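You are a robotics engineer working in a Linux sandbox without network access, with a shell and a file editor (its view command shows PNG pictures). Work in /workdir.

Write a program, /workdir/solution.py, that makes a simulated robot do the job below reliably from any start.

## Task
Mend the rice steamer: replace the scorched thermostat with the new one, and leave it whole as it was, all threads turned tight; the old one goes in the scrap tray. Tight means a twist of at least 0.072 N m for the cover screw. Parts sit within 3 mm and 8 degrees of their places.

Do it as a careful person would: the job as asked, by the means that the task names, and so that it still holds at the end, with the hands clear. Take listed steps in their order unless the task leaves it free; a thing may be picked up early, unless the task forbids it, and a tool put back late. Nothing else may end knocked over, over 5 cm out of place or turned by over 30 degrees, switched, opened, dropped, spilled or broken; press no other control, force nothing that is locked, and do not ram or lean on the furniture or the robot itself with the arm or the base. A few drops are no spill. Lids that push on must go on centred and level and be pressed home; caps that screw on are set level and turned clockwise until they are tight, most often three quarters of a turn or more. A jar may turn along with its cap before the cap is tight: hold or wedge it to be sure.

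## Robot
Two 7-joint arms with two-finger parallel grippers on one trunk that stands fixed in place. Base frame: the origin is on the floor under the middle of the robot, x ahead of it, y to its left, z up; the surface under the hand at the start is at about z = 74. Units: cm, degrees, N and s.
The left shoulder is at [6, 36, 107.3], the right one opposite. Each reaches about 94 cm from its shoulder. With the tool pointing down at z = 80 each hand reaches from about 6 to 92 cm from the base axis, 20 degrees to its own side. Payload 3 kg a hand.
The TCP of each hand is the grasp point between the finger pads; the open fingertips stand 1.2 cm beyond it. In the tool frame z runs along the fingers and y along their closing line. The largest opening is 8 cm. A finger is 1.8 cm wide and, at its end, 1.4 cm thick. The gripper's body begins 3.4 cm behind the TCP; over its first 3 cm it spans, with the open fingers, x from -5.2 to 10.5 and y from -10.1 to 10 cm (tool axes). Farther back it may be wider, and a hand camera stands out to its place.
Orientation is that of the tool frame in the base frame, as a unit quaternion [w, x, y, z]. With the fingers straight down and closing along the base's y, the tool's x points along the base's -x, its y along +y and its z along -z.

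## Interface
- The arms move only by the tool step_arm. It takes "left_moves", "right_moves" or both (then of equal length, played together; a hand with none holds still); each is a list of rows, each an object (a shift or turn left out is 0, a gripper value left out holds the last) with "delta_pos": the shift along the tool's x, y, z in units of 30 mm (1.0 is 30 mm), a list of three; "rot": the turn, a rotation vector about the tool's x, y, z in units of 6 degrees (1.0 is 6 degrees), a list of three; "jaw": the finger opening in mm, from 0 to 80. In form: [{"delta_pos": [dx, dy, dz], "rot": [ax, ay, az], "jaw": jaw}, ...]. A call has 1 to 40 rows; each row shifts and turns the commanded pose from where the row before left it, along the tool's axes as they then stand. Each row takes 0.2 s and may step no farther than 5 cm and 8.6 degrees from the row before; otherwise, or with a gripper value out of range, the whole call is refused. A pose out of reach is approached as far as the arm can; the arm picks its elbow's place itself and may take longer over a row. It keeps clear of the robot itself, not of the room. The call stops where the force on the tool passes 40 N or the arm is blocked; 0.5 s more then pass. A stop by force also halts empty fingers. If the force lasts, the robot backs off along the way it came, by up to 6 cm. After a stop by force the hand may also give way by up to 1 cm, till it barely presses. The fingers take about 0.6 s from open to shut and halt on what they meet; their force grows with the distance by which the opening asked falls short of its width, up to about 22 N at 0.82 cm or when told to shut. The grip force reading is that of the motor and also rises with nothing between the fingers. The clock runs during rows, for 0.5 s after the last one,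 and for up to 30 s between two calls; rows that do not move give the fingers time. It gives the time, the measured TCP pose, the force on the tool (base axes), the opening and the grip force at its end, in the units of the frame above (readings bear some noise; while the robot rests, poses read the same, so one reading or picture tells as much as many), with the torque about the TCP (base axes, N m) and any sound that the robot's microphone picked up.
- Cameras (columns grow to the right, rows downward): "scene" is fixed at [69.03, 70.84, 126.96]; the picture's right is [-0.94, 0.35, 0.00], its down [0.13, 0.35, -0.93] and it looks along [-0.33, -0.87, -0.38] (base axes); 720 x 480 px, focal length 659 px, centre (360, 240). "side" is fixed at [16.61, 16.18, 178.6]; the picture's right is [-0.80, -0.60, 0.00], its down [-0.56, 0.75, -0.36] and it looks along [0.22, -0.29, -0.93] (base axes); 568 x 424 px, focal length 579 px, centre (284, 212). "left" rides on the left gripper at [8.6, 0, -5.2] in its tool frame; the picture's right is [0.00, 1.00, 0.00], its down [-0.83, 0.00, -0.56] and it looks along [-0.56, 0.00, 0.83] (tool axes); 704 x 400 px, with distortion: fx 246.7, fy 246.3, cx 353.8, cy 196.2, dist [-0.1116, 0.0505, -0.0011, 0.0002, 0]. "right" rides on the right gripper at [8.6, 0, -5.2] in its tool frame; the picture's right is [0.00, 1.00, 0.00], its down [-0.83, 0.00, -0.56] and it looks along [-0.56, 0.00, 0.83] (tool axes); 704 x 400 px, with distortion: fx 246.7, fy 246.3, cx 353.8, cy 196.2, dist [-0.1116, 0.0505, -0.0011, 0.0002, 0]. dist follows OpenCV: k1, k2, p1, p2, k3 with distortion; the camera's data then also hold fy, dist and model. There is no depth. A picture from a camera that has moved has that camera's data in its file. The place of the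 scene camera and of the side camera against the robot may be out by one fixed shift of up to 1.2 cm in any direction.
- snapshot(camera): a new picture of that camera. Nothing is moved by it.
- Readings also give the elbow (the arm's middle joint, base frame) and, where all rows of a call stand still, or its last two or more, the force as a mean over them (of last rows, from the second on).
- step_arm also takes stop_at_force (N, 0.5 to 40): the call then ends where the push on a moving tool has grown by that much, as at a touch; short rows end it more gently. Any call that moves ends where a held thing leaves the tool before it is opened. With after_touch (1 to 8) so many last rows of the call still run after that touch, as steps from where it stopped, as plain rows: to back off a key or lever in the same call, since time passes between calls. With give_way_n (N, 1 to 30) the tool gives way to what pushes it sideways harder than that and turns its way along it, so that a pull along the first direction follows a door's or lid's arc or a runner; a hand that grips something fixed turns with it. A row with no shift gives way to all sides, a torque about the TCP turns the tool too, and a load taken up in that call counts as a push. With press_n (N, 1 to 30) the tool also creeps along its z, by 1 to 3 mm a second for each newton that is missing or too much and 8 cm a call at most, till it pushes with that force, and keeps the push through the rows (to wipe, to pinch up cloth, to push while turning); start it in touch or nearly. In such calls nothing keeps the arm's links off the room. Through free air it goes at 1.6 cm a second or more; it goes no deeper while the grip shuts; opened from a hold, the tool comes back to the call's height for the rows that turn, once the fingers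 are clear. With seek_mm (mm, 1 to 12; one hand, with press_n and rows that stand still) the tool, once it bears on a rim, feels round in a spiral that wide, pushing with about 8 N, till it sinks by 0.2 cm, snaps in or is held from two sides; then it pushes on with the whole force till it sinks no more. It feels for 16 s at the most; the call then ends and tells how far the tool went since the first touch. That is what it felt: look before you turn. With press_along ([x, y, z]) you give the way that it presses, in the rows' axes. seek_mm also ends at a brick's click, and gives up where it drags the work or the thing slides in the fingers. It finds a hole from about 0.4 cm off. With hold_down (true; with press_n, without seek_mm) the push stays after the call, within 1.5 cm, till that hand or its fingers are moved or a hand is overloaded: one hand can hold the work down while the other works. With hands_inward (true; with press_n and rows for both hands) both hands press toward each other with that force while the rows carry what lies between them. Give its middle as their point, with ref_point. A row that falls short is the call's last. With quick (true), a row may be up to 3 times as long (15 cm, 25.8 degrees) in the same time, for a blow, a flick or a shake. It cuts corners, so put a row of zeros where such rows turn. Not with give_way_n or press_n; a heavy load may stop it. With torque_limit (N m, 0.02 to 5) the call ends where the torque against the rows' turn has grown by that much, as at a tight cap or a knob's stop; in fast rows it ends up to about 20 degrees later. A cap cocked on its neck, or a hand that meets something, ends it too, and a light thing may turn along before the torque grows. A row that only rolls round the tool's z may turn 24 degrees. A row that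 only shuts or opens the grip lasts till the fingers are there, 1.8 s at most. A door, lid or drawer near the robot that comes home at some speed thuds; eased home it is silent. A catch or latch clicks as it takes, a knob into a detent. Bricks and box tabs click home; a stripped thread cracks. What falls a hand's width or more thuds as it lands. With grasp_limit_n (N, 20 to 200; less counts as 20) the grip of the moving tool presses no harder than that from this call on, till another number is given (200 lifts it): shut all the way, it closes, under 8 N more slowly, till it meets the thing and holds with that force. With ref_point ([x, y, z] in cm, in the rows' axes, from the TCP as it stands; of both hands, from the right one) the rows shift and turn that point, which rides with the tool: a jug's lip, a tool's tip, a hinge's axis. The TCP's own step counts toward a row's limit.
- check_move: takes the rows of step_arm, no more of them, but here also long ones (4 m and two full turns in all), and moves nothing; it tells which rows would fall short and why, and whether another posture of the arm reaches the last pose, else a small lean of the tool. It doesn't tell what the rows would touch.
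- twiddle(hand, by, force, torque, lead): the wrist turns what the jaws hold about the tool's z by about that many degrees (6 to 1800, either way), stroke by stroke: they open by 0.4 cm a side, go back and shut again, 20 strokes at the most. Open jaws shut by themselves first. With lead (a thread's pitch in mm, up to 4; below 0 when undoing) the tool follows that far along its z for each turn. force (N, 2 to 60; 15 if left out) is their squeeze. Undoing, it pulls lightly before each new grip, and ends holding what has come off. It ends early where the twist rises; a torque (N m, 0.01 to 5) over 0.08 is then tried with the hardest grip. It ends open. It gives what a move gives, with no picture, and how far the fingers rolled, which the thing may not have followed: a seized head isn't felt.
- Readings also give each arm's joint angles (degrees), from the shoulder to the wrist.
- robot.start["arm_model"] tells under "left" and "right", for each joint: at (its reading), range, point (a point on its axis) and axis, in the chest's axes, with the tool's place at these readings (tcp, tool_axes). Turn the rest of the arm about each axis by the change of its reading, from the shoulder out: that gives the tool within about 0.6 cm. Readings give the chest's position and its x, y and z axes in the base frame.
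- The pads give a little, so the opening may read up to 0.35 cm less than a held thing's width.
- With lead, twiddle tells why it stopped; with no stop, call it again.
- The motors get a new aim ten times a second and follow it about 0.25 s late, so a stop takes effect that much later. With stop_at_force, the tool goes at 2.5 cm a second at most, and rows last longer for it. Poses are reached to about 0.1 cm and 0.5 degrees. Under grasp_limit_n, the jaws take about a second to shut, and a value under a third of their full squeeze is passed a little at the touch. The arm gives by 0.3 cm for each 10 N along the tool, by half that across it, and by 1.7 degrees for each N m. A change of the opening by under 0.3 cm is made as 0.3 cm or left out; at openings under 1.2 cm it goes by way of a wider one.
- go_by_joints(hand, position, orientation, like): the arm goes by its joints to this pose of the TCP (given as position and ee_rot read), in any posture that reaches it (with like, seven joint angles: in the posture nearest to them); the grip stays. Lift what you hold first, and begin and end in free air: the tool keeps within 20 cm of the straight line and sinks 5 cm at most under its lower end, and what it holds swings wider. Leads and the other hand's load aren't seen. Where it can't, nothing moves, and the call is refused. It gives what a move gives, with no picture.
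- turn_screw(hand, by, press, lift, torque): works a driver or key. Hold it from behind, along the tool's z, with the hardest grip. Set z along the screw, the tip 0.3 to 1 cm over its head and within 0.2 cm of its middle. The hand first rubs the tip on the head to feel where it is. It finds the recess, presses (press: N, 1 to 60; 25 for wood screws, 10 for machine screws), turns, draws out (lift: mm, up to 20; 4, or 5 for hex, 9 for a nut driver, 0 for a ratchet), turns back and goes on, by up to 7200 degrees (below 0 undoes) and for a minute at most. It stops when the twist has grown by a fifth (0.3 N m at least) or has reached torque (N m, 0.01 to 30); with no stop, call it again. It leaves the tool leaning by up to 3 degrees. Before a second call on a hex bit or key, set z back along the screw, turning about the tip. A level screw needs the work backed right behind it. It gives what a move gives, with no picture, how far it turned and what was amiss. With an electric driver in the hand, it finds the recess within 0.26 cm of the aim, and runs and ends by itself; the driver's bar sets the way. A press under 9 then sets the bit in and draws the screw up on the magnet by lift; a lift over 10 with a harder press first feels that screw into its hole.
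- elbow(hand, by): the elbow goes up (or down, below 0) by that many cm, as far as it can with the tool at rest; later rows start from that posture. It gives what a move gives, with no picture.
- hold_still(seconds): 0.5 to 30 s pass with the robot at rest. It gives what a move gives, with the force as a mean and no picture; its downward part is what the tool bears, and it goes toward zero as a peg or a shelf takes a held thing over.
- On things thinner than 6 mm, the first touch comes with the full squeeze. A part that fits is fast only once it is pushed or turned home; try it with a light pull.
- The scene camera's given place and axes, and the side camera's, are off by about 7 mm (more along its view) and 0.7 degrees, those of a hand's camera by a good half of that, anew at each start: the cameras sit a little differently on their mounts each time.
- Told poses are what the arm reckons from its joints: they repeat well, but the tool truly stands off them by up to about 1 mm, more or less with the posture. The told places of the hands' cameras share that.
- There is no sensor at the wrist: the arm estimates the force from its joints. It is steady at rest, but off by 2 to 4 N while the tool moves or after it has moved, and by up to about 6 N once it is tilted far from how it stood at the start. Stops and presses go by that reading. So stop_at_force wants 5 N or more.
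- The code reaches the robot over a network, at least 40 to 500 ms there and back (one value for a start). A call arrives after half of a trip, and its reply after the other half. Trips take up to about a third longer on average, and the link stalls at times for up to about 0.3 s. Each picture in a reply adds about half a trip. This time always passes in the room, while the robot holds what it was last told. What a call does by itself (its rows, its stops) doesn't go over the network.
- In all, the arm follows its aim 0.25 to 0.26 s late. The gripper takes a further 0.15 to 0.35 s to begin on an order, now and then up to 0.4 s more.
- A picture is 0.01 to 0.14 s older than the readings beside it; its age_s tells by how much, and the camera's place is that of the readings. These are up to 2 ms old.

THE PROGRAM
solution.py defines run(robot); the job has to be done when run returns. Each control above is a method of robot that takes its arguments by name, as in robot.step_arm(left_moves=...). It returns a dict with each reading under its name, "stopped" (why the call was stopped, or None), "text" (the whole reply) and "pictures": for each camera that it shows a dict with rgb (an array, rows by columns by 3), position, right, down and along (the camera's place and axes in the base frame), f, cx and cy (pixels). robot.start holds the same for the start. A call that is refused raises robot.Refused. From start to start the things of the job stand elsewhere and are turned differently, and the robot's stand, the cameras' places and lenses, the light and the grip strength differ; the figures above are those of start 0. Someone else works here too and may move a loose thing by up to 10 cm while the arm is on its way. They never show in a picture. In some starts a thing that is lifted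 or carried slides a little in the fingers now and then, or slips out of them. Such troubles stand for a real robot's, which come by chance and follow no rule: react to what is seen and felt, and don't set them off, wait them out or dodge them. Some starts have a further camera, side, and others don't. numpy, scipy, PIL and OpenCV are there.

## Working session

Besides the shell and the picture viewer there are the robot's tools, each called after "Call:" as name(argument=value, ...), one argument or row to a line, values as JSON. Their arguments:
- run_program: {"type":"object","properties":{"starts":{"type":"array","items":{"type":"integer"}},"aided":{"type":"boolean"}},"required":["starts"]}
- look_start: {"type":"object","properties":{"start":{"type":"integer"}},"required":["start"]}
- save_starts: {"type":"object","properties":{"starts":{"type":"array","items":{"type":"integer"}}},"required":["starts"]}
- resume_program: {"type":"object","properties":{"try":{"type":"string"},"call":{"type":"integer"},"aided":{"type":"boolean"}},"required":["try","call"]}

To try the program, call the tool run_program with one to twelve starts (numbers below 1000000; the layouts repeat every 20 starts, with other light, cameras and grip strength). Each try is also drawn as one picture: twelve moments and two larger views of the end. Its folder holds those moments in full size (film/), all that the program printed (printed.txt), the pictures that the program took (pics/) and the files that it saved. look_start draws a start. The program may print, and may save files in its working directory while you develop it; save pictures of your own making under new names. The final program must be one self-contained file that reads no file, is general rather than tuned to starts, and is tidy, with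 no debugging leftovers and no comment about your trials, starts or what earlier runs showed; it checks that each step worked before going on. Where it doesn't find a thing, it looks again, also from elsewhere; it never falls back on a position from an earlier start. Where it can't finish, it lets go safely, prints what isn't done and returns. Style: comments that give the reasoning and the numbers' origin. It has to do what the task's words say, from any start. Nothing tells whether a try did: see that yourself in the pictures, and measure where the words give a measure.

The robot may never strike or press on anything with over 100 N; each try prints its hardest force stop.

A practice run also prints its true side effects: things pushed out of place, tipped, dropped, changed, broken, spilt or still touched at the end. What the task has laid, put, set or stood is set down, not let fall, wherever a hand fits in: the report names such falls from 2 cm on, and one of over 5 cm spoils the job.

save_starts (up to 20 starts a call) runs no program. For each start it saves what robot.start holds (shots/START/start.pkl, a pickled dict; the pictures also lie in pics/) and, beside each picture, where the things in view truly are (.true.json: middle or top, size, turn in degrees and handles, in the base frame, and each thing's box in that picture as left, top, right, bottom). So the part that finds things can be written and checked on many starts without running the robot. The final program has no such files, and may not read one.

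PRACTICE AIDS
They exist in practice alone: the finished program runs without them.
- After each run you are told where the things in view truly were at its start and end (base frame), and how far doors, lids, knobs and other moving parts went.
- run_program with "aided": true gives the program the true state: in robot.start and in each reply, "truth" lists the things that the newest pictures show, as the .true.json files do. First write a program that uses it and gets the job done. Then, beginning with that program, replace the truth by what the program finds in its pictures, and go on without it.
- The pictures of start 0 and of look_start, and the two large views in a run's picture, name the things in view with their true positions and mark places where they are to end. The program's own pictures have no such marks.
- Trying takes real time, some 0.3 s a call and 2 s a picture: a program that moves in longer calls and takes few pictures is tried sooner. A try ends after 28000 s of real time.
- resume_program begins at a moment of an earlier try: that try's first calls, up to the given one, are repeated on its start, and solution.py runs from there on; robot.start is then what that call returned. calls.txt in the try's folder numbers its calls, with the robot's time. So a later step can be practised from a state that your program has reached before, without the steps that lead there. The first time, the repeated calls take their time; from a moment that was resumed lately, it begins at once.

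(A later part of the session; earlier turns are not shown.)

```bash
cd /workdir; grep -n "calibrate \['right" -A14 runs/025_start7/log.txt | cut -c1-260 | head -32; echo; tail -32 runs/025_start5/log.txt | cut -c1-300
```

```text
33:   48 STEP calibrate ['right'] floors 75.23 75.2
34-   51     l make_way/park/travel n8 [50.01 43.99 28.05] y-0.2 F [ 1.7 -0.3  0. ] Tz 0.0 gap 7.97 J7 -8.1   
35-   53     r calibrate/jaws n2 [ 50.14 -35.98  27.89] y-0.1 F [-0.4  0.2 -0.1] Tz 0.04 gap 0.0 J7 0.6   
36-   57     r calibrate/hover/travel n17 [57.79 13.58 22.97] y-0.1 F [-0.4 -1.5 -0.9] Tz -0.01 gap 0.0 J7 49.5   
37-   57    LOOK v010_r_calibrate_spot drift 0.023
38-   57   SPOT cover [57.9  13.63 14.89] y0.3 l0.1 moved 0.12 [0.95] 0.2s bottom [57.8, 13.5, 90.7] y-90.0 t0
39-   64     r calibrate/touch n45 [57.83 13.57 17.52] y-0.1 F [ 0.5 -0.1  2.4] Tz 0.12 gap 0.0 J7 50.3   STOP stopped in row 30 (right hand): the force on the tool changed by as much as was asked; the commanded pose now 
40-   66     r calibrate/touch n18 [57.83 13.57 17.52] y-0.1 F [ 0.4 -0.2  2.2] Tz 0.1 gap 0.0 J7 50.2   STOP stopped in row 3 (right hand): the force on the tool changed by as much as was asked; the commanded pose now l
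41-   68     r calibrate/travel n6 [57.87 13.65 22.  ] y-0.1 F [-0.2 -1.2 -0.8] Tz 0.03 gap 7.97 J7 49.6   
42-   68    LOOK v011_r_calibrate_calibrate drift 0.035
43-   70     r calibrate/travel n7 [60.57 21.09 27.28] y-17.6 F [ 1.9 -0.4 -1.4] Tz 0.01 gap 7.97 J7 66.2   
44-   70 PRINT Trying again: the right hand was stopped on its way.
45-   72     r calibrate/jaws n2 [60.57 21.08 27.29] y-17.6 F [ 1.7 -0.4 -1.3] Tz 0.02 gap 0.0 J7 66.2   
46-   74     r calibrate/hover/travel n7 [57.86 13.54 23.06] y0.2 F [-0.2 -1.1  0.5] Tz 0.05 gap 0.0 J7 48.7   
47-   74    LOOK v012_r_calibrate_spot drift 0.035

  351     l undo/draw_out n19 [53.12  0.45 23.03] y122.4 F [ 0.3 -1.6  1.5] Tz -0.09 gap 3.1 J7 -192.4   
  351    LOOK v039_l_undo_aim drift 0.082
  351    FIT undo/stroke/aim [52.71  0.96 15.64] y123.4 l89.9 q 0.75 d [-0.    0.19 -0.  ] [0.   0.04 1.2 ] 
  351    FIT undo/stroke/aim [52.79  8.43 14.9 ] y0.4 l0.0 q 0.96 d [0.01 0.01 0.  ] [ 0.  0. -0.] 
  353     l stroke/aim/move n3 [53.22  0.3  22.93] y122.4 F [0.5 0.  1.4] Tz -0.04 gap 3.1 J7 -192.1   
  354     l aim/settle/move n3 [53.21  0.39 23.01] y122.4 F [0.6 0.7 2.1] Tz -0.12 gap 3.1 J7 -192.3   
  354   AIM tip [-0.58  0.01  7.4 ] screw [52.85  0.83 14.9 ] cover yaw 0.4
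  360     l undo/stroke n25 [52.38  0.45 22.64] y35.4 F [-0.1  1.   7.8] Tz -0.01 gap 3.1 J7 74.9  screw [52.8, 16.0, 90.3] y149.0 t0 ; screw [52.9, 0.8, 90.2] y132.0 t0 ; screw [52.8, 0.3, 95.3] y-14.0 t84 
  360   DEPTH 0.35
  360     l undo/draw_out n19 [52.38  0.45 22.64] y35.4 F [-0.1  1.   7.8] Tz -0.01 gap 3.1 J7 74.9   
  360 PRINT Stopped: row 5 steps farther than a row can; nothing moved. Not done: undo the second screw; lay the screwdriver down; take off the cover; take out the lever; take out the spring; put the old thermostat in the tray; seat the new thermostat; put back the spring; put back the lever; put ba
  364     l return_driver/hand_over/travel n13 [44.95  4.39 34.16] y-2.1 F [1.2 0.4 1.1] Tz -0.18 gap 3.1 J7 -9.3   
  367     r return_driver/hand_over/travel n13 [44.99 -5.3  36.3 ] y90.0 F [0.4 0.3 1.4] Tz 0.06 gap 2.64 J7 -97.9   
  367    LOOK v040_r_undo_hand_over drift 0.235
  367    FIT clear_hands/return_driver/hand_over [44.88  4.16 34.36] y179.4 l45.1 q 0.70 d [ 0.07 -0.3   0.02] [-0.18 -0.85 -1.14] 
  371     r hand_over/grasp/move n4 [45.   -1.81 32.47] y91.5 F [-0.4 -0.2  2.8] Tz -0.13 gap 2.64 J7 -101.6   
  372     r grasp/settle/move n3 [45.03 -1.86 32.47] y91.5 F [-0.4  0.8  2. ] Tz 0.01 gap 2.64 J7 -101.7   
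  375     r hand_over/grasp/move n7 [44.95 -0.12 30.77] y91.1 F [ 1.  -0.7  1.3] Tz 0.35 gap 2.64 J7 -102.7   
  376     r grasp/settle/move n3 [44.99 -0.09 30.75] y91.4 F [0.2 1.7 1.1] Tz 0.26 gap 2.64 J7 -103.0   
  378     r hand_over/grasp/jaws n2 [45.   -0.12 30.74] y91.4 F [1.7 1.4 1.4] Tz 0.16 gap 0.55 J7 -103.0   
  379     l hand_over/release/jaws n2 [45.    4.42 34.13] y-2.2 F [0.9 0.  1.4] Tz -0.09 gap 4.99 J7 -9.8   
  381     l hand_over/release/move n7 [45.42 10.1  39.7 ] y-2.2 F [-0.1 -0.6 -0.3] Tz -0.07 gap 4.99 J7 -6.3   
  385     l hand_over/park/travel n14 [49.99 44.08 28.21] y-2.2 F [ 1.7 -0.1 -0.2] Tz 0.08 gap 4.99 J7 -10.6   
  388     r set_aside/set_down/travel n13 [36.56 -2.99  3.86] y89.5 F [1.1 0.1 0.6] Tz 0.09 gap 0.55 J7 -37.4   
  392     r set_aside/set_down/touch n22 [36.63 -2.95  1.56] y89.5 F [ 1.7 -0.3  1. ] Tz 0.14 gap 0.55 J7 -35.9   STOP stopped in row 14 (right hand): the force on the tool changed by as much as was asked; the commanded pose now 
  393     r set_aside/set_down/touch n11 [36.64 -2.95  1.52] y89.5 F [ 0.1 -0.4  1.5] Tz 0.12 gap 0.55 J7 -35.9   STOP stopped in row 2 (right hand): the force on the tool changed by as much as was asked; the commanded pose now l
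  394     r set_down/release/jaws n2 [36.64 -2.96  1.52] y89.5 F [ 0.1 -0.3  1.4] Tz 0.13 gap 2.64 J7 -35.9   
  396     r set_down/release/move n5 [36.58 -3.58  6.91] y89.8 F [ 0.3  0.4 -1. ] Tz -0.06 gap 2.64 J7 -41.8   
  396    LOOK v041_r_undo_spot drift 0.209
  396   SPOT screwdriver [36.5  -4.66  0.76] y-90.3 l7.0 moved 0.14 [0.69, 0.17, 0.1, 0.28, 0.26, 0.65, 0.14] 0.6s driver [36.7, 0.1, 76.8] y-90.0 t0
  401     r clear_hands/park/travel n18 [ 49.96 -36.04  27.98] y89.8 F [-0.5  0.3 -0.5] Tz -0.22 gap 2.64 J7 -92.0   
  401 END elbow 1.01
```

```bash
cd /workdir && grep -E "STEP|SPOT|MISS|FIT|PRINT|touch|DEPTH|feels|END" runs/025_start2/log.txt | grep -v "stroke/aim" | sed -e 's/STOP stopped in row/STOP/; s/the force on the tool changed.*//' | cut -c1-210
```

```text
    0 STEP find_steamer [] floors 75.2 75.2
    5   SPOT cover [47.97 13.58 15.87] y-0.2 l0.2 moved 9.53 [0.19, 0.16, 0.19, 0.17, 0.17, 0.19, 0.19, 0.18, 0.16, 0.19, 0.18, 0.18, 0.17, 0.98, 0.87, 0.92, 0.89, 0.89, 0.9] 2.6s bottom [47.8, 13.5, 90.7] y-90
    5 STEP calibrate ['left'] floors 75.2 75.2
   15   SPOT cover [47.87 13.3  15.11] y0.4 l0.6 moved 0.82 [0.95] 0.2s bottom [47.8, 13.5, 90.7] y-90.0 t0
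   22     l calibrate/touch n45 [47.99 13.27 17.46] y0.1 F [-0.3  0.3 -0.5] Tz 0.1 gap 0.0 J7 29.0   STOP 30 (left hand): 
   23     l calibrate/touch n17 [47.99 13.27 17.46] y0.1 F [-0.2  0.  -0.5] Tz 0.14 gap 0.0 J7 29.0   STOP 2 (left hand): 
   38    FIT calibrate [47.82 13.6  14.9 ] y0.4 l0.0 q 0.12 d [-0.05  0.31  0.  ] [ 0.  0. -0.] [ 0.18  0.34  0.31 -0.25 -0.5   0.48]
   38    FIT calibrate [47.82 13.6  14.9 ] y0.0 l0.0 q 0.89 d [-0.  0.  0.] [ 0.    0.   -0.43] [ 0.18  0.34  0.33 -0.26 -0.51  0.43]
   42 STEP survey ['left', 'cover rest'] floors 75.16 75.2
   45   SPOT cover rest [50.19 37.03  0.  ] y-0.0 l0.0 moved 6.37 [0.03, 0.04, 0.04, 0.03, 0.04, 0.03, 0.04, 0.96, 0.78, 0.8, 0.27, 0.72, 0.27] 0.6s 
   45 STEP calibrate ['right'] floors 75.16 75.2
   53   SPOT cover [47.62 13.68 15.79] y-0.1 l0.6 moved 0.91 [0.96] 0.1s bottom [47.8, 13.5, 90.7] y-90.0 t0
   60     r calibrate/touch n44 [47.66 13.61 17.51] y-0.2 F [0.1 1.7 0.6] Tz -0.03 gap 0.0 J7 57.7   STOP 29 (right hand): 
   61     r calibrate/touch n18 [47.67 13.62 17.5 ] y-0.2 F [0.9 1.7 0.5] Tz 0.01 gap 0.0 J7 57.6   STOP 3 (right hand): 
   76    FIT calibrate [47.87 13.66 14.9 ] y-0.1 l0.0 q 0.10 d [ 0.25 -0.02  0.  ] [ 0.  0. -0.] [-0.2  -0.    0.93  0.13 -0.28 -0.15]
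   76    FIT calibrate [47.87 13.66 14.9 ] y0.1 l0.0 q 0.90 d [-0.01 -0.    0.  ] [0.   0.   0.22] [-0.17 -0.01  0.96  0.11 -0.39 -0.16]
   80 STEP survey ['right', 'screwdriver', 'scrap tray', 'new thermostat'] floors 75.16 75.2
   83   SPOT screwdriver [31.77  0.52  0.73] y-90.3 l7.0 moved 14.78 [0.2, 0.16, 0.22, 0.16, 0.13, 0.17, 0.17, 0.91, 0.91, 0.91, 0.34, 0.34, 0.28] 0.9s driver [31.8, 5.0, 76.8] y-90.0 t0
   83   SPOT scrap tray [ 37.91 -11.87   0.  ] y-89.9 l0.0 moved 8.88 [0.0, 0.0, 0.0, 0.0, 0.0, 0.0, 0.0, 0.92, 0.91, 0.45, 0.46, 0.56, 0.45] 0.5s scrap  [37.8, -12.0, 76.6] y-90.0 t0
   83   SPOT new thermostat [57.24 -5.1   0.  ] y0.0 l0.0 moved 12.44 [0.09, 0.02, 0.1, 0.07, 0.15, 1.0, 0.37, 0.08, 0.09, 0.21, 0.28] 0.2s new th [57.2, -5.2, 77.1] y92.0 t0
   83 STEP undo [array([0. , 7.6, 0. ])] floors 75.16 75.2
   90   SPOT screwdriver [31.77  0.4   0.74] y-90.4 l7.0 moved 0.12 [0.63, 0.65, 0.62, 0.11, 0.1, 0.11, 0.21, 0.28] 0.6s driver [31.8, 5.0, 76.8] y-90.0 t0
  108    FIT begin_screw/fetch_driver/hand_over [45.08  0.13 31.04] y-87.0 l44.6 q 0.79 d [-0.12 -0.08  0.04] [-0.57  0.25 -2.29] 
  125    FIT undo/begin_screw/gauge_driver [42.01 27.62 26.98] y180.0 l2.1 q 0.88 d [-0.16  0.02  0.14] [-0.4   1.72 -0.  ] 
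  125   SPOT cover [47.82 13.54 14.88] y0.0 l0.2 moved 0.13 [0.98] 0.1s bottom [47.8, 13.5, 90.7] y-90.0 t0
  130     l begin_screw/gauge_driver/touch n15 [47.95 19.58 22.41] y0.1 F [ 0.5  1.2 -0.8] Tz -0.04 gap 3.09 J7 19.0   STOP 11 (left hand): 
  131     l begin_screw/gauge_driver/touch n8 [47.95 19.58 22.41] y0.1 F [ 0.2  1.  -0.8] Tz -0.05 gap 3.09 J7 19.0   STOP 3 (left hand): 
  131    FIT undo/begin_screw/gauge_driver [41.77 27.72 19.61] y157.7 l89.2 q 0.89 d [ 0.   -0.01 -0.  ] [-0.   -0.02  0.06] 
  145   DEPTH 0.15
  157   DEPTH 0.21
  170   DEPTH 0.26
  182   DEPTH 0.31
  195   DEPTH 0.39
  207   DEPTH 0.44
  221   DEPTH 0.49
  233   DEPTH 0.53
  246   DEPTH 0.52
  250 STEP undo [array([ 0. , -7.6,  0. ])] floors 75.16 75.2
  254    FIT undo/begin_screw/gauge_driver [41.84 27.57 27.06] y-179.8 l1.8 q 0.91 d [-0.02 -0.01  0.  ] [ 0.27 -1.73 -0.  ] 
  254   SPOT cover [47.87 13.54 14.88] y-0.2 l0.2 moved 0.07 [0.98] 0.1s bottom [47.9, 13.5, 90.7] y-90.0 t0
  260     l begin_screw/gauge_driver/touch n15 [47.69  7.4  22.39] y0.1 F [-0.7  1.1  0.9] Tz 0.03 gap 3.09 J7 34.6   STOP 10 (left hand): 
  261     l begin_screw/gauge_driver/touch n7 [47.7   7.4  22.39] y0.1 F [-1.2  1.4  1.9] Tz 0.04 gap 3.09 J7 34.6   STOP 3 (left hand): 
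  261    FIT undo/begin_screw/gauge_driver [41.99 27.61 19.57] y10.9 l90.0 q 0.90 d [ 0.   -0.01  0.  ] [-0.   -0.09  0.13] 
  275   DEPTH 0.12
  286   DEPTH 0.16
  298   DEPTH 0.22
  309   DEPTH 0.29
  322   DEPTH 0.35
  334   DEPTH 0.40
  346   DEPTH 0.46
  358   DEPTH 0.52
  371   DEPTH 0.52
  375 STEP return_driver [] floors 75.16 75.2
  383    FIT return_driver/hand_over [44.97  3.94 34.79] y-178.8 l45.5 q 0.80 d [-0.09 -0.3   0.15] [ 0.42 -0.22 -1.13] 
  406     r set_aside/set_down/touch n22 [31.89  2.12  1.33] y89.4 F [ 0.8  0.  -1.3] Tz 0.12 gap 0.55 J7 -21.2   STOP 15 (right hand): 
  407     r set_aside/set_down/touch n10 [31.87  2.12  1.32] y89.4 F [ 0.4 -0.3 -0.6] Tz 0.03 gap 0.55 J7 -21.2   STOP 3 (right hand): 
  410   SPOT screwdriver [31.89  0.63  0.78] y-91.1 l7.0 moved 0.27 [0.66, 0.15, 0.15, 0.23, 0.25, 0.14, 0.17] 0.6s driver [32.0, 5.3, 76.8] y-91.0 t0
  410 STEP take_off_cover [] floors 75.16 75.2
  419   SPOT cover [47.97 13.56 14.91] y0.2 l0.1 moved 0.03 [0.96] 0.1s bottom [47.9, 13.5, 90.7] y-90.0 t0
  438     l set_aside/set_down/touch n23 [50.22 37.02  2.67] y0.1 F [-1.8  0.2  1. ] Tz 0.07 gap 3.93 J7 -0.8  bottom [50.3, 37.0, 77.1] y-90.0 t0 STOP 16 (left hand): 
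  438     l set_aside/set_down/touch n10 [50.22 37.02  2.67] y0.1 F [ 0.   0.7 -1.1] Tz 0.03 gap 3.93 J7 -0.8  bottom [50.3, 37.0, 77.1] y-90.0 t0 STOP 1 (left hand): 
  441   SPOT cover [50.23 37.06  1.33] y0.2 l0.1 moved 0.05 [0.95] 0.1s bottom [50.3, 37.0, 77.1] y-90.0 t0
  441 STEP take_out_lever [] floors 75.16 75.2
  450   SPOT lever [44.71 13.62 13.  ] y0.0 l0.0 moved 0.08 [0.68, 0.71, 0.64, 0.44, 0.42, 0.45, 0.42] 0.8s lever [44.7, 13.5, 88.8] y-90.0 t0
  470     r set_aside/set_down/touch n23 [ 50.68 -18.29   1.53] y-0.2 F [ 1.   1.2 -1. ] Tz 0.09 gap 0.52 J7 40.4  lever [50.8, -18.3, 75.8] y-90.0 t0 STOP 15 (right hand): 
  471     r set_aside/set_down/touch n10 [ 50.67 -18.29   1.53] y-0.2 F [ 0.1  2.1 -1.1] Tz 0.09 gap 0.52 J7 40.5  lever [50.8, -18.3, 75.8] y-90.0 t0 STOP 3 (right hand): 
  474   SPOT lever [ 50.82 -18.18   0.  ] y0.1 l0.0 moved 0.11 [0.99] 0.0s lever [50.8, -18.3, 75.8] y-90.0 t0
  474 STEP take_out_spring [] floors 75.16 75.2
  482   SPOT steamer [47.96 13.56 14.6 ] y0.0 l0.0 moved 0.01 [0.84, 0.84, 0.64, 0.59, 0.61, 0.59, 0.61] 0.7s upturn [46.9, 13.5, 82.9] y-90.0 t0
  494 STEP scrap_old [] floors 75.16 75.2
  503   SPOT old thermostat [47.98 13.61 10.  ] y0.2 l0.0 moved 0.06 [0.73, 0.73, 0.1, 0.14, 0.08, 0.19, 0.16] 0.2s scorch [47.9, 13.5, 87.1] y-90.0 t0
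  518   SPOT scrap tray [ 38.12 -11.86   0.  ] y-89.9 l0.0 moved 0.21 [0.68, 0.31, 0.33, 0.25, 0.51, 0.48, 0.26] 0.4s scrap  [37.8, -12.0, 76.6] y-90.0 t0
  524     r scrap_old/set_down/touch n22 [ 38.09 -11.89   2.64] y0.3 F [ 0.1 -0.4  0. ] Tz 0.02 gap 3.69 J7 61.3  scorch [38.1, -11.9, 77.6] y-90.0 t0 STOP 15 (right hand): 
  525     r scrap_old/set_down/touch n10 [ 38.13 -11.84   2.65] y0.3 F [ 0.4 -0.7 -0.4] Tz 0.02 gap 3.69 J7 61.0  scorch [38.1, -11.9, 77.6] y-90.0 t1 STOP 3 (right hand): 
  528   SPOT old thermostat [ 38.19 -11.76   0.4 ] y0.3 l0.0 moved 0.10 [0.69, 0.69, 0.18, 0.05, 0.19, 0.04, 0.04] 0.2s scorch [38.1, -11.9, 77.5] y-90.0 t0
  528 STEP put_in ['new thermostat'] floors 75.16 75.2
  533   SPOT new thermostat [57.28 -5.03  0.  ] y0.0 l0.0 moved 0.08 [0.97] 0.0s new th [57.2, -5.2, 77.1] y92.0 t0
  546   SPOT steamer [47.99 13.65 14.6 ] y-0.1 l0.0 moved 0.09 [0.8, 0.8, 0.51, 0.56, 0.62, 0.51, 0.01] 0.6s upturn [46.9, 13.5, 82.9] y-90.0 t0
  554     r seat/feel_in/touch n12 [48.06 13.59 12.94] y0.1 F [ 0.1  1.7 -2.7] Tz -0.16 gap 3.64 J7 67.0  new th [48.0, 13.5, 87.9] y107.0 t0 STOP 5 (right hand): 
  556     r seat/feel_in/touch n9 [48.01 13.59 12.23] y-0.3 F [ 1.6  0.3 -2.7] Tz 0.13 gap 3.64 J7 68.2  new th [47.9, 13.5, 87.2] y107.0 t0 STOP 6 (right hand): 
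  556     r seat/feel_in/touch n5 [48.02 13.6  12.23] y-0.5 F [ 1.1  0.4 -2.6] Tz 0.13 gap 3.64 J7 68.2  new th [48.0, 13.5, 87.2] y107.0 t0 STOP 2 (right hand): 
  559    FIT put_in/seat [48.03 13.71 10.  ] y14.6 l0.0 q 0.45 d [0.03 0.1  0.  ] [0.  0.  0.1] 
  559 STEP put_back_spring [] floors 75.16 75.2
  567   SPOT steamer [47.95 13.58 14.6 ] y0.1 l0.0 moved 0.08 [0.83, 0.83, 0.67, 0.63, 0.64, 0.6, 0.61] 0.6s upturn [46.9, 13.5, 82.9] y-90.0 t0
  573     l put_back_spring/feel_in/touch n12 [47.96 13.59 13.17] y-0.0 F [-1.6  1.1  0.1] Tz 0.01 gap 2.34 J7 30.7  spring [48.0, 13.5, 87.6] y-90.0 t0 STOP 9 (left hand): 
  574     l put_back_spring/feel_in/touch n5 [47.97 13.59 13.17] y0.0 F [-1.1  1.2 -0.6] Tz 0.0 gap 2.34 J7 30.8  spring [48.0, 13.5, 87.6] y-90.0 t0 STOP 3 (left hand): 
  591 STEP put_in ['lever'] floors 75.16 75.2
  598   SPOT lever [ 50.84 -18.18   0.  ] y0.2 l0.0 moved 0.02 [0.97] 0.0s lever [50.8, -18.3, 75.8] y-90.0 t0
  613   SPOT steamer [47.99 13.64 14.6 ] y0.1 l0.0 moved 0.07 [0.88] 0.1s upturn [46.9, 13.5, 82.9] y-90.0 t0
  613    FIT put_in/check_hold [44.41 13.71 19.97] y179.7 l0.4 q 0.96 d [-0.02  0.09 -0.01] [-0.27  0.18  0.17] 
  621     r seat/feel_in/touch n11 [44.44 13.59 14.52] y-0.0 F [0.8 2.4 0.4] Tz 0.11 gap 0.52 J7 68.2  lever [44.6, 13.5, 88.8] y-90.0 t0 STOP 9 (right hand): 
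  622     r seat/feel_in/touch n5 [44.38 13.59 14.52] y-0.0 F [0.4 1.8 0.1] Tz 0.11 gap 0.52 J7 68.2  lever [44.6, 13.5, 88.8] y-90.0 t0 STOP 3 (right hand): 
  625    FIT put_in/seat [44.54 13.67 13.  ] y0.4 l0.0 q 0.76 d [-0.1   0.07  0.  ] [0.   0.   0.37] 
  625 STEP put_back_cover [] floors 75.16 75.2
  634   SPOT steamer [47.97 13.58 14.6 ] y0.1 l0.0 moved 0.06 [0.84, 0.09, 0.03, 0.04, 0.84, 0.05, 0.69] 0.6s upturn [46.9, 13.5, 82.9] y-90.0 t0
  639   SPOT cover [50.23 37.07  1.33] y0.2 l0.1 moved 0.04 [0.95] 0.2s bottom [50.3, 37.0, 77.1] y-90.0 t0
  653    FIT put_back_cover/check_hold [48.06 13.6  21.72] y-179.8 l0.4 q 0.95 d [0.03 0.07 0.02] [-0.28 -0.24 -0.13] 
  661     l seat/feel_in/touch n11 [48.05 13.48 16.29] y0.1 F [-0.1  0.1  0.5] Tz 0.06 gap 3.93 J7 29.1  bottom [48.0, 13.4, 90.7] y-90.0 t0 STOP 9 (left hand): 
  662     l seat/feel_in/touch n5 [47.97 13.5  16.28] y-0.0 F [-1.2 -0.2  2.2] Tz 0.07 gap 3.93 J7 29.0  bottom [47.9, 13.5, 90.7] y-90.0 t0 STOP 3 (left hand): 
  665    FIT put_back_cover/seat [47.96 13.56 14.9 ] y0.1 l0.0 q 0.96 d [ 0.04 -0.01  0.  ] [0. 0. 0.] 
  665 STEP tighten [array([0. , 7.6, 0. ])] floors 75.16 75.2
  675   SPOT screwdriver [31.91  0.71  0.76] y-91.2 l7.0 moved 0.08 [0.66, 0.13, 0.13, 0.54, 0.25, 0.13, 0.19] 0.6s driver [32.0, 5.3, 76.8] y-91.0 t0
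  694    FIT begin_screw/fetch_driver/hand_over [45.26  0.09 30.91] y-87.5 l45.5 q 0.80 d [-0.1  -0.08  0.05] [-0.33 -0.41 -2.13] 
  712    FIT tighten/begin_screw/gauge_driver [41.86 27.71 26.98] y-179.6 l1.9 q 0.91 d [-0.11  0.02  0.14] [-0.46  1.49  0.  ] 
  712   SPOT cover [47.97 13.48 14.86] y0.2 l0.2 moved 0.09 [0.97] 0.1s bottom [47.9, 13.5, 90.7] y-90.0 t0
  717     l begin_screw/gauge_driver/touch n15 [48.04 19.42 22.41] y0.2 F [-0.2  0.9  0.1] Tz 0.0 gap 3.09 J7 18.5   STOP 10 (left hand): 
  718     l begin_screw/gauge_driver/touch n8 [48.05 19.42 22.41] y0.2 F [-0.6  1.1  0.2] Tz 0.02 gap 3.09 J7 18.5   STOP 3 (left hand): 
  718    FIT tighten/begin_screw/gauge_driver [41.64 27.82 19.62] y152.2 l89.2 q 0.91 d [ 0. -0. -0.] [-0.   -0.01  0.05] 
  730   DEPTH 0.47
  743   DEPTH 0.41
  755   DEPTH 0.33
  768   DEPTH 0.27
  781   DEPTH 0.24
  796   DEPTH 0.18
  813   DEPTH 0.09
  826     l tighten/feels_tight n3 [47.98 21.09 22.48] y-91.8 F [-4.7 -0.1  7.8] Tz 0.29 gap 3.09 J7 -73.2  screw [48.0, 21.0, 89.9] y-76.0 t0 ; screw [48.0, 5.8, 90.3] y-135.0 t0 ; screw [47.6, 21.0, 95.0] y18
  828     l tighten/feels_tight n3 [48.01 21.11 22.48] y-97.9 F [-3.5  2.1  9.4] Tz 0.25 gap 3.09 J7 -79.3  screw [48.0, 21.0, 89.9] y-82.0 t0 ; screw [48.0, 5.8, 90.3] y-135.0 t0 ; screw [47.7, 21.0, 95.0] y17
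  829     l tighten/feels_tight n3 [48.01 21.1  22.48] y-103.5 F [-2.9  0.6  6. ] Tz 0.38 gap 3.09 J7 -84.8  screw [48.0, 21.0, 89.9] y-87.0 t0 ; screw [48.0, 5.8, 90.3] y-135.0 t0 ; screw [47.7, 21.1, 95.0] y1
  830     l tighten/feels_tight n3 [47.99 21.13 22.48] y-109.5 F [-3.6 -0.2  6.6] Tz 0.41 gap 3.09 J7 -90.8  screw [48.0, 21.0, 89.9] y-93.0 t0 ; screw [48.0, 5.8, 90.3] y-135.0 t0 ; screw [47.7, 21.1, 95.0] y1
  831     l tighten/feels_tight n3 [48.01 21.11 22.48] y-115.5 F [-3.9  0.5  7.2] Tz 0.41 gap 3.07 J7 -96.4  screw [48.0, 21.0, 89.9] y-99.0 t0 ; screw [48.0, 5.8, 90.3] y-135.0 t0 ; screw [47.7, 21.2, 95.0] y1
  832     l tighten/feels_tight n3 [48.06 21.14 22.48] y-121.7 F [-3.6  0.4  7.7] Tz 0.47 gap 3.07 J7 -102.9  screw [48.0, 21.0, 89.9] y-105.0 t0 ; screw [48.0, 5.8, 90.3] y-135.0 t0 ; screw [47.7, 21.2, 95.0] 
  832   DEPTH 0.07
  836 STEP tighten [array([ 0. , -7.6,  0. ])] floors 75.16 75.2
  839    FIT tighten/begin_screw/gauge_driver [41.87 27.63 26.98] y180.0 l1.8 q 0.87 d [ 0.01 -0.   -0.01] [ 0.37 -1.75 -0.  ] 
  839   SPOT cover [48.02 13.44 14.88] y-0.2 l0.2 moved 0.06 [0.97] 0.1s bottom [48.0, 13.4, 90.7] y-90.0 t0
  844     l begin_screw/gauge_driver/touch n15 [47.92  7.34 22.38] y-0.1 F [-0.3  0.1  0.5] Tz 0.13 gap 3.07 J7 34.6   STOP 11 (left hand): 
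  845     l begin_screw/gauge_driver/touch n7 [47.91  7.34 22.38] y-0.1 F [-0.6  0.2  0.8] Tz 0.12 gap 3.07 J7 34.6   STOP 3 (left hand): 
  845    FIT tighten/begin_screw/gauge_driver [41.99 27.68 19.49] y11.0 l89.9 q 0.86 d [ 0.   -0.02  0.  ] [ 0.   -0.11  0.08] 
  858   DEPTH 0.46
  870   DEPTH 0.43
  883   DEPTH 0.37
  895   DEPTH 0.29
  907   DEPTH 0.24
  918   DEPTH 0.18
  931   DEPTH 0.12
  944     l tighten/feels_tight n3 [48.13  5.93 22.47] y-112.0 F [-3.2  1.4 11.3] Tz -0.02 gap 3.09 J7 -76.0  screw [48.1, 21.0, 89.9] y-105.0 t0 ; screw [48.0, 5.8, 89.9] y-11.0 t0 ; screw [47.7, 5.9, 95.0] y1
  946     l tighten/feels_tight n3 [48.14  5.92 22.48] y-117.3 F [-2.   1.8  9.5] Tz 0.24 gap 3.07 J7 -81.2  screw [48.1, 21.0, 89.9] y-105.0 t0 ; screw [48.0, 5.8, 89.9] y-11.0 t0 ; screw [47.7, 6.0, 95.0] y16
  947     l tighten/feels_tight n3 [48.11  5.94 22.47] y-123.1 F [-3.4  0.3  8.3] Tz 0.49 gap 3.07 J7 -87.1  screw [48.1, 21.0, 89.9] y-105.0 t0 ; screw [48.0, 5.8, 89.9] y-17.0 t0 ; screw [47.7, 6.0, 95.0] y15
  948     l tighten/feels_tight n3 [48.14  5.93 22.48] y-129.2 F [-3.   1.6  6.2] Tz 0.43 gap 3.07 J7 -93.2  screw [48.1, 21.0, 89.9] y-105.0 t0 ; screw [48.0, 5.8, 89.9] y-23.0 t0 ; screw [47.8, 6.0, 95.0] y15
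  949     l tighten/feels_tight n3 [48.14  5.9  22.47] y-134.8 F [-3.4 -0.7  7.2] Tz 0.52 gap 3.09 J7 -98.5  screw [48.1, 21.0, 89.9] y-105.0 t0 ; screw [48.0, 5.8, 89.9] y-28.0 t0 ; screw [47.8, 6.0, 95.0] y14
  949   DEPTH 0.09
  952 STEP return_driver [] floors 75.16 75.2
  959    FIT return_driver/hand_over [45.15  4.06 34.83] y-179.6 l45.1 q 0.73 d [-0.1  -0.31  0.16] [ 0.07  0.23 -1.35] 
  981     r set_aside/set_down/touch n22 [32.05  2.5   1.5 ] y88.5 F [ 0.5  2.9 -0.4] Tz 0.17 gap 0.55 J7 -21.2   STOP 14 (right hand): 
  982     r set_aside/set_down/touch n11 [32.1   2.49  1.44] y88.9 F [-0.1  1.7  0.3] Tz 0.06 gap 0.55 J7 -21.6   STOP 3 (right hand): 
  985   SPOT screwdriver [32.12  0.91  0.78] y-91.3 l7.0 moved 0.22 [0.7, 0.12, 0.16, 0.11, 0.25, 0.16, 0.22] 0.6s driver [32.2, 5.6, 76.8] y-91.0 t0
  985 PRINT The steamer is mended.
  991 END elbow -2.5
```

View /workdir/runs/025_start2/film.png

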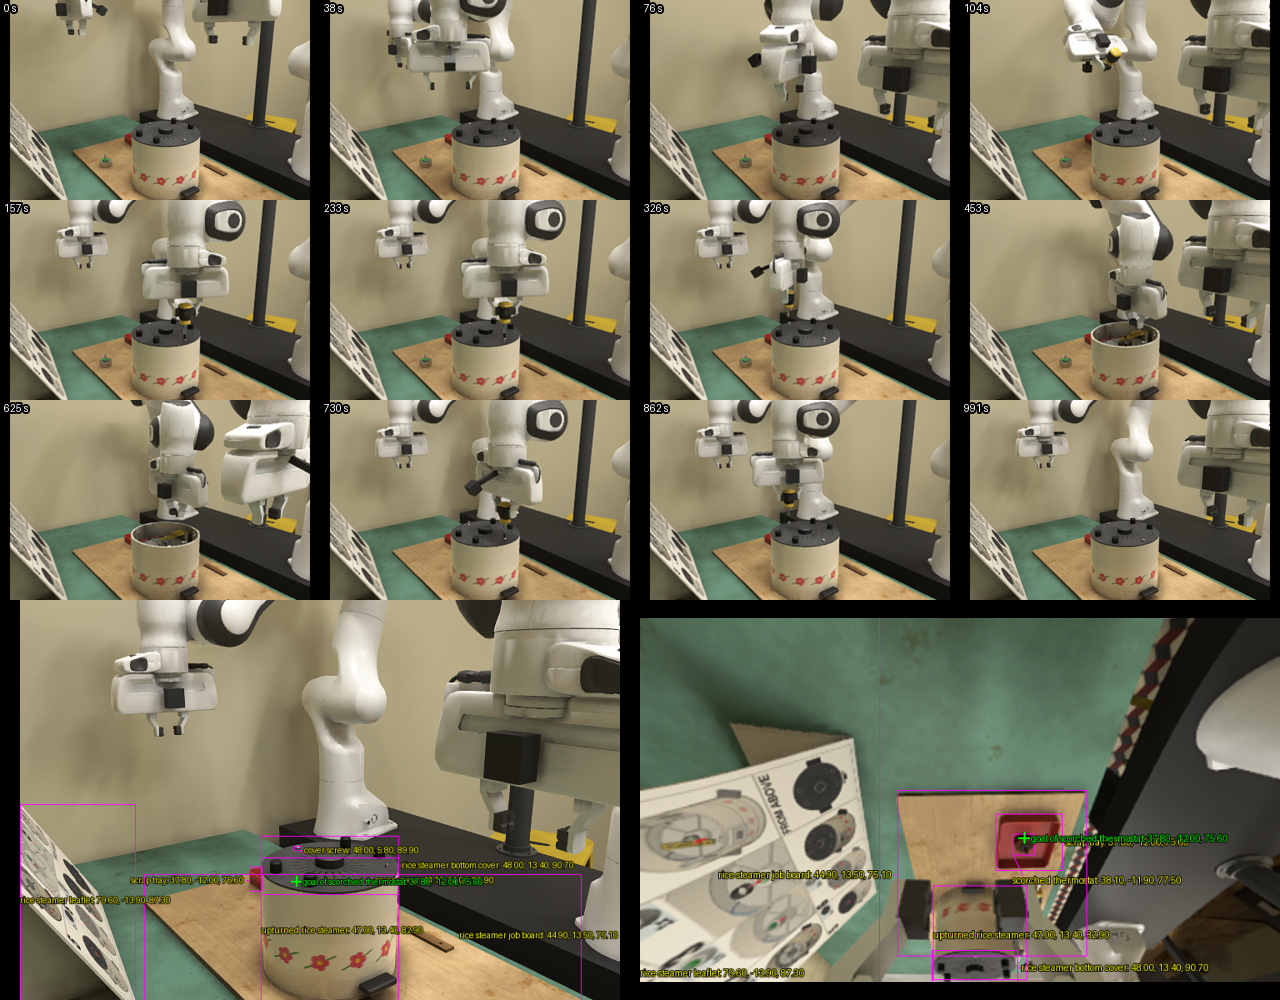

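```bash
cd /workdir && grep -h -B2 "slow" runs/022_start*/printed.txt | sed -e 's/stopped in row.*/STOP/' | cut -c1-330 | head -70; grep -n -i -E "crack|click|sound" runs/0*/calls.txt | head
```

```text
    1 0.07 [57.6, 16.0, 90.3] -103.0 [-1.5  2.4  9.3] -183.9 
    2 0.0 [57.6, 16.0, 90.2] 79.0 [-1.4  0.4 -0.1] -179.9 STOP
    slow [(0.09, 80.0), (0.15, 77.0), (0.16, 72.0), (0.17, 67.0), (0.13, 62.0), (0.26, 57.0), (0.21, 52.0), (0.18, 48.0), (0.19, 42.0), (0.27, 38.0), (0.16, 33.0), (0.26, 27.0), (0.3, 22.0), (0.29, 17.0)] 0.0
    3 0.02 [57.6, 16.1, 90.2] -4.0 [-0.5 -0.5  0.3] 6.2 STOP
    slow [(0.02, -4.0), (-0.05, -4.0), (0.28, -8.0), (0.27, -12.0), (0.29, -17.0), (0.04, -24.0), (-0.04, -29.0), (-0.02, -34.0), (0.14, -39.0), (0.08, -44.0), (0.06, -49.0), (0.08, -55.0), (0.03, -60.0), (0.03, -65.0)] -0.04
--
    7 -0.16 [57.6, 16.0, 90.0] -71.0 [-3.7  2.2  7.7] -151.6 
    8 -0.22 [57.6, 16.0, 90.0] 131.0 [ 0.1 -1.2  1.7] -134.5 STOP
    slow [(-0.05, 131.0), (0.2, 130.0), (0.31, 125.0), (0.33, 120.0), (0.37, 116.0)] -0.2
--
    6 -3.3 [44.9, -4.8, 76.6] -18.0 [-1.5  2.4  1.2] -179.5 
    7 -5.8 [54.6, -5.9, 75.6] 103.0 [3.  4.7 2.3] 118.8 STOP
    slow [(-0.11, 103.0), (-0.21, 103.0), (-0.16, 103.0), (0.03, 103.0), (0.04, 103.0), (0.12, 103.0), (0.0, 103.0), (0.03, 103.0), (0.05, 103.0), (0.1, 103.0), (0.14, 103.0), (-0.01, 103.0), (-0.04, 103.0), (0.02, 103.0)] -6.18
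    8 -7.87 [53.2, -5.1, 75.6] -93.0 [ 0.9  0.1 -0.4] 101.5 STOP
    slow [(0.06, -93.0), (0.17, -93.0), (0.09, -93.0), (0.08, -93.0), (0.09, -93.0), (0.25, -93.0), (0.12, -93.0), (0.12, -93.0), (0.15, -93.0), (0.19, -93.0), (-0.05, -92.0), (0.0, -91.0), (0.24, -92.0), (0.17, -92.0)] -8.58
    9 -7.67 [53.3, -5.1, 75.6] -92.0 [4.6 2.4 4. ] 113.1 STOP
    slow [(-0.21, -92.0), (-0.01, -92.0), (0.04, -92.0), (-0.09, -92.0), (0.62, -92.0), (0.68, -91.0)] -7.97
 643 l screw done [50.85 -2.07 89.32] F [ 0.  -0.1  0.6] Tz -0.14 o 2.58 31.0 | cover sc [53.3, -5.1, 75.6] y-92.0 t72 rel[ 2.65 -2.46 13.8 ] ; cover sc [38.7, -8.5, 75.6] y42.0 t72 rel[ 6.81 11.94 13.72] ; stubby s [51.2, 0.2, 91.1] y81.0 t85 rel[-2.25 -0.25 -1.82] ; upturned [48.2, -3.8, 83.6] y83.0 t4 rel[1.76 2.62 5.73] | 
    0 -5.78 [38.7, -8.5, 75.6] 42.0 [ 5.3 -0.8  1. ] -139.4 STOP
    slow [(-0.13, 42.0), (-0.07, 42.0), (0.22, 42.0), (0.0, 42.0), (0.07, 42.0), (0.07, 42.0), (0.06, 42.0), (0.09, 42.0), (-0.12, 42.0), (-0.01, 42.0), (0.0, 42.0), (-0.23, 42.0), (-0.08, 42.0), (-0.08, 42.0)] -9.72
--
    4 -0.12 [57.3, 16.1, 90.1] 167.0 [-2.7  0.1  6.8] -183.4 
    5 -0.15 [57.4, 16.1, 90.1] 18.0 [-0.3 -1.8 -3. ] -144.5 STOP
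    slow [(0.08, 18.0), (-0.02, 14.0), (0.02, 9.0), (0.05, 3.0), (0.3, -2.0), (-0.03, -7.0), (0.07, -12.0), (0.22, -17.0), (-0.01, -21.0), (-0.11, -27.0), (0.03, -32.0), (0.0, -37.0), (0.12, -42.0), (0.22, -47.0)] -0.17
    6 -0.2 [57.4, 16.1, 90.0] 133.0 [-2.8 -0.3 10.1] -148.5 
    7 -0.25 [57.4, 16.1, 90.0] 49.0 [-0.7 -0.2 -1.3] -64.8 STOP
    slow [(0.05, 44.0), (-0.05, 40.0), (-0.05, 34.0), (0.13, 29.0), (0.03, 24.0), (0.11, 19.0), (0.04, 14.0), (-0.05, 9.0), (-0.19, 5.0), (0.16, -1.0), (0.02, -6.0), (0.07, -10.0), (0.14, -16.0), (0.13, -21.0)] -0.26
    8 -0.33 [57.4, 16.1, 90.0] 136.0 [-2.6 -1.5  8.6] -163.5 
    9 -0.36 [57.4, 16.1, 89.9] 49.0 [-2.  -1.8 -2. ] -77.5 STOP
    slow [(0.29, 48.0), (0.34, 43.0), (0.62, 39.0), (0.41, 34.0)] -0.36
 750 l screw done [57.5  16.15 98.76] F [ 0.4 -1.9 -1.7] Tz 0.05 o 3.11 22.7 | cover sc [57.5, 16.6, 89.9] y33.0 t0 rel[0.43 0.13 8.86] ; cover sc [57.9, 1.3, 90.3] y-118.0 t1 rel[-14.35  -3.84   8.46] ; stubby s [57.8, 16.3, 96.2] y15.0 t83 rel[0.06 0.33 2.56] ; upturned [56.6, 8.9, 82.9] y-89.0 t0 rel[-6.7  -2.92 15.86] | 
    0 0.03 [57.9, 1.4, 90.3] -174.0 [-0.3 -1.8 -0.5] -12.7 STOP
    slow [(0.29, -176.0), (0.44, 179.0), (0.43, 174.0), (0.37, 169.0)] 0.03
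--
    5 0.15 [57.9, 16.1, 90.0] 74.0 [-1.9 -1.7  8.9] -183.7 
    6 0.12 [57.9, 16.1, 90.0] 35.0 [-1.  -0.3 -0.3] 50.0 STOP
    slow [(0.14, 31.0), (0.07, 26.0), (0.14, 21.0), (0.15, 16.0), (0.13, 11.0), (0.14, 6.0), (0.0, 1.0), (0.09, -4.0), (-0.05, -9.0), (-0.09, -14.0), (0.06, -19.0), (-0.16, -25.0), (-0.19, -29.0), (-0.01, -34.0)] 0.11
    7 0.12 [58.0, 16.1, 89.9] -137.0 [ 1.2  0.5 -1.6] 7.6 STOP
    slow [(0.17, -142.0), (-0.11, -147.0), (-0.09, -152.0), (-0.08, -157.0), (0.06, -162.0), (0.07, -167.0), (0.14, -172.0), (0.01, -177.0), (0.17, 178.0), (0.17, 173.0), (0.06, 168.0), (0.02, 163.0), (0.05, 158.0), (0.04, 153.0)] 0.1
    8 0.07 [58.0, 16.1, 89.9] -37.0 [ 0.  -0.6 -0.5] -66.3 STOP
    slow [(0.1, -37.0), (0.15, -37.0), (0.33, -41.0), (0.22, -46.0), (0.31, -50.0)] 0.03
--
    1 0.33 [57.9, 1.2, 90.2] 8.0 [-1.6  1.5  5.7] -165.1 
    2 0.32 [57.9, 1.2, 90.2] -58.0 [-0.8 -0.5 -1.6] 24.6 STOP
    slow [(0.09, -62.0), (0.06, -68.0), (0.16, -73.0), (0.12, -78.0), (0.1, -82.0), (0.12, -87.0), (-0.09, -92.0), (-0.06, -97.0), (-0.09, -102.0), (-0.07, -107.0), (-0.06, -112.0), (-0.01, -117.0), (-0.03, -122.0), (-0.05, -127.0)] 0.28
--
    4 0.17 [57.9, 1.2, 90.1] 121.0 [0.7 1.2 9.1] -163.1 
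    5 0.19 [57.9, 1.2, 90.1] 116.0 [-0.4 -0.4 -0.7] 100.4 STOP
    slow [(0.16, 111.0), (0.13, 106.0), (0.09, 101.0), (0.12, 96.0), (0.24, 91.0), (0.22, 86.0), (0.17, 81.0), (0.1, 76.0), (0.14, 71.0), (0.26, 66.0), (0.13, 61.0), (0.15, 56.0), (0.14, 51.0), (0.2, 46.0)] 0.17
--
    7 0.04 [58.0, 1.2, 90.0] -59.0 [-1.6  1.3  7.5] -157.1 
    8 0.02 [58.0, 1.2, 90.0] -66.0 [-1.3 -0.3  0.1] 101.3 STOP
    slow [(0.12, -70.0), (0.06, -75.0), (-0.01, -80.0), (0.03, -85.0), (0.02, -90.0), (0.06, -95.0), (0.03, -100.0), (-0.06, -105.0), (0.01, -110.0), (-0.05, -115.0), (0.09, -120.0), (0.07, -125.0), (0.04, -130.0), (0.04, -135.0)] 0.01
    9 -0.06 [58.0, 1.2, 89.9] 26.0 [-0.7  1.2  7.5] -164.5 
    10 -0.08 [58.0, 1.2, 89.9] -75.0 [ 0.5 -0.9 -2.2] 2.9 STOP
    slow [(-0.12, -75.0), (0.02, -75.0), (0.36, -78.0), (0.45, -83.0), (0.52, -88.0)] -0.1
--
    7 0.06 [47.9, 21.0, 89.9] -17.0 [-5.1  3.7  9.9] -184.2 
    8 0.07 [47.9, 21.0, 89.9] -60.0 [-0.9  0.   0.8] 39.1 STOP
    slow [(0.03, -64.0), (0.07, -69.0), (0.13, -74.0), (-0.03, -79.0), (-0.01, -84.0), (-0.02, -89.0), (-0.06, -94.0), (-0.06, -99.0), (-0.08, -104.0), (0.01, -109.0), (-0.09, -114.0), (0.04, -119.0), (-0.04, -124.0), (-0.07, -129.0)] 0.04
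    9 0.06 [48.0, 21.0, 89.9] 167.0 [-0.5  0.3  0.1] 39.6 STOP
    slow [(0.1, 166.0), (0.12, 161.0), (0.11, 156.0), (0.1, 151.0), (0.23, 146.0), (0.23, 141.0), (0.2, 136.0), (0.22, 131.0), (0.4, 126.0)] 0.05
--
    7 0.13 [47.8, 6.4, 89.9] 103.0 [-3.2  3.9  8.5] -150.4 
    8 0.1 [47.8, 6.4, 89.9] -74.0 [-1.7  0.4  0. ] -142.0 STOP
    slow [(0.08, -74.0), (0.1, -74.0), (0.39, -77.0), (0.42, -82.0), (0.42, -86.0)] 0.1
--
    0 -5.9 [48.0, 15.2, 88.0] 179.0 [ 1.5  2.2 -1.2] -182.4 
    1 -3.64 [48.0, 15.7, 88.5] 178.0 [ 0.5  0.9 -2.5] 49.8 STOP
    slow [(0.11, 178.0), (0.22, 178.0), (0.19, 179.0), (0.14, 179.0), (0.16, 179.0), (0.19, 179.0), (0.27, 178.0), (0.28, 178.0), (0.36, 177.0)] -6.32
```

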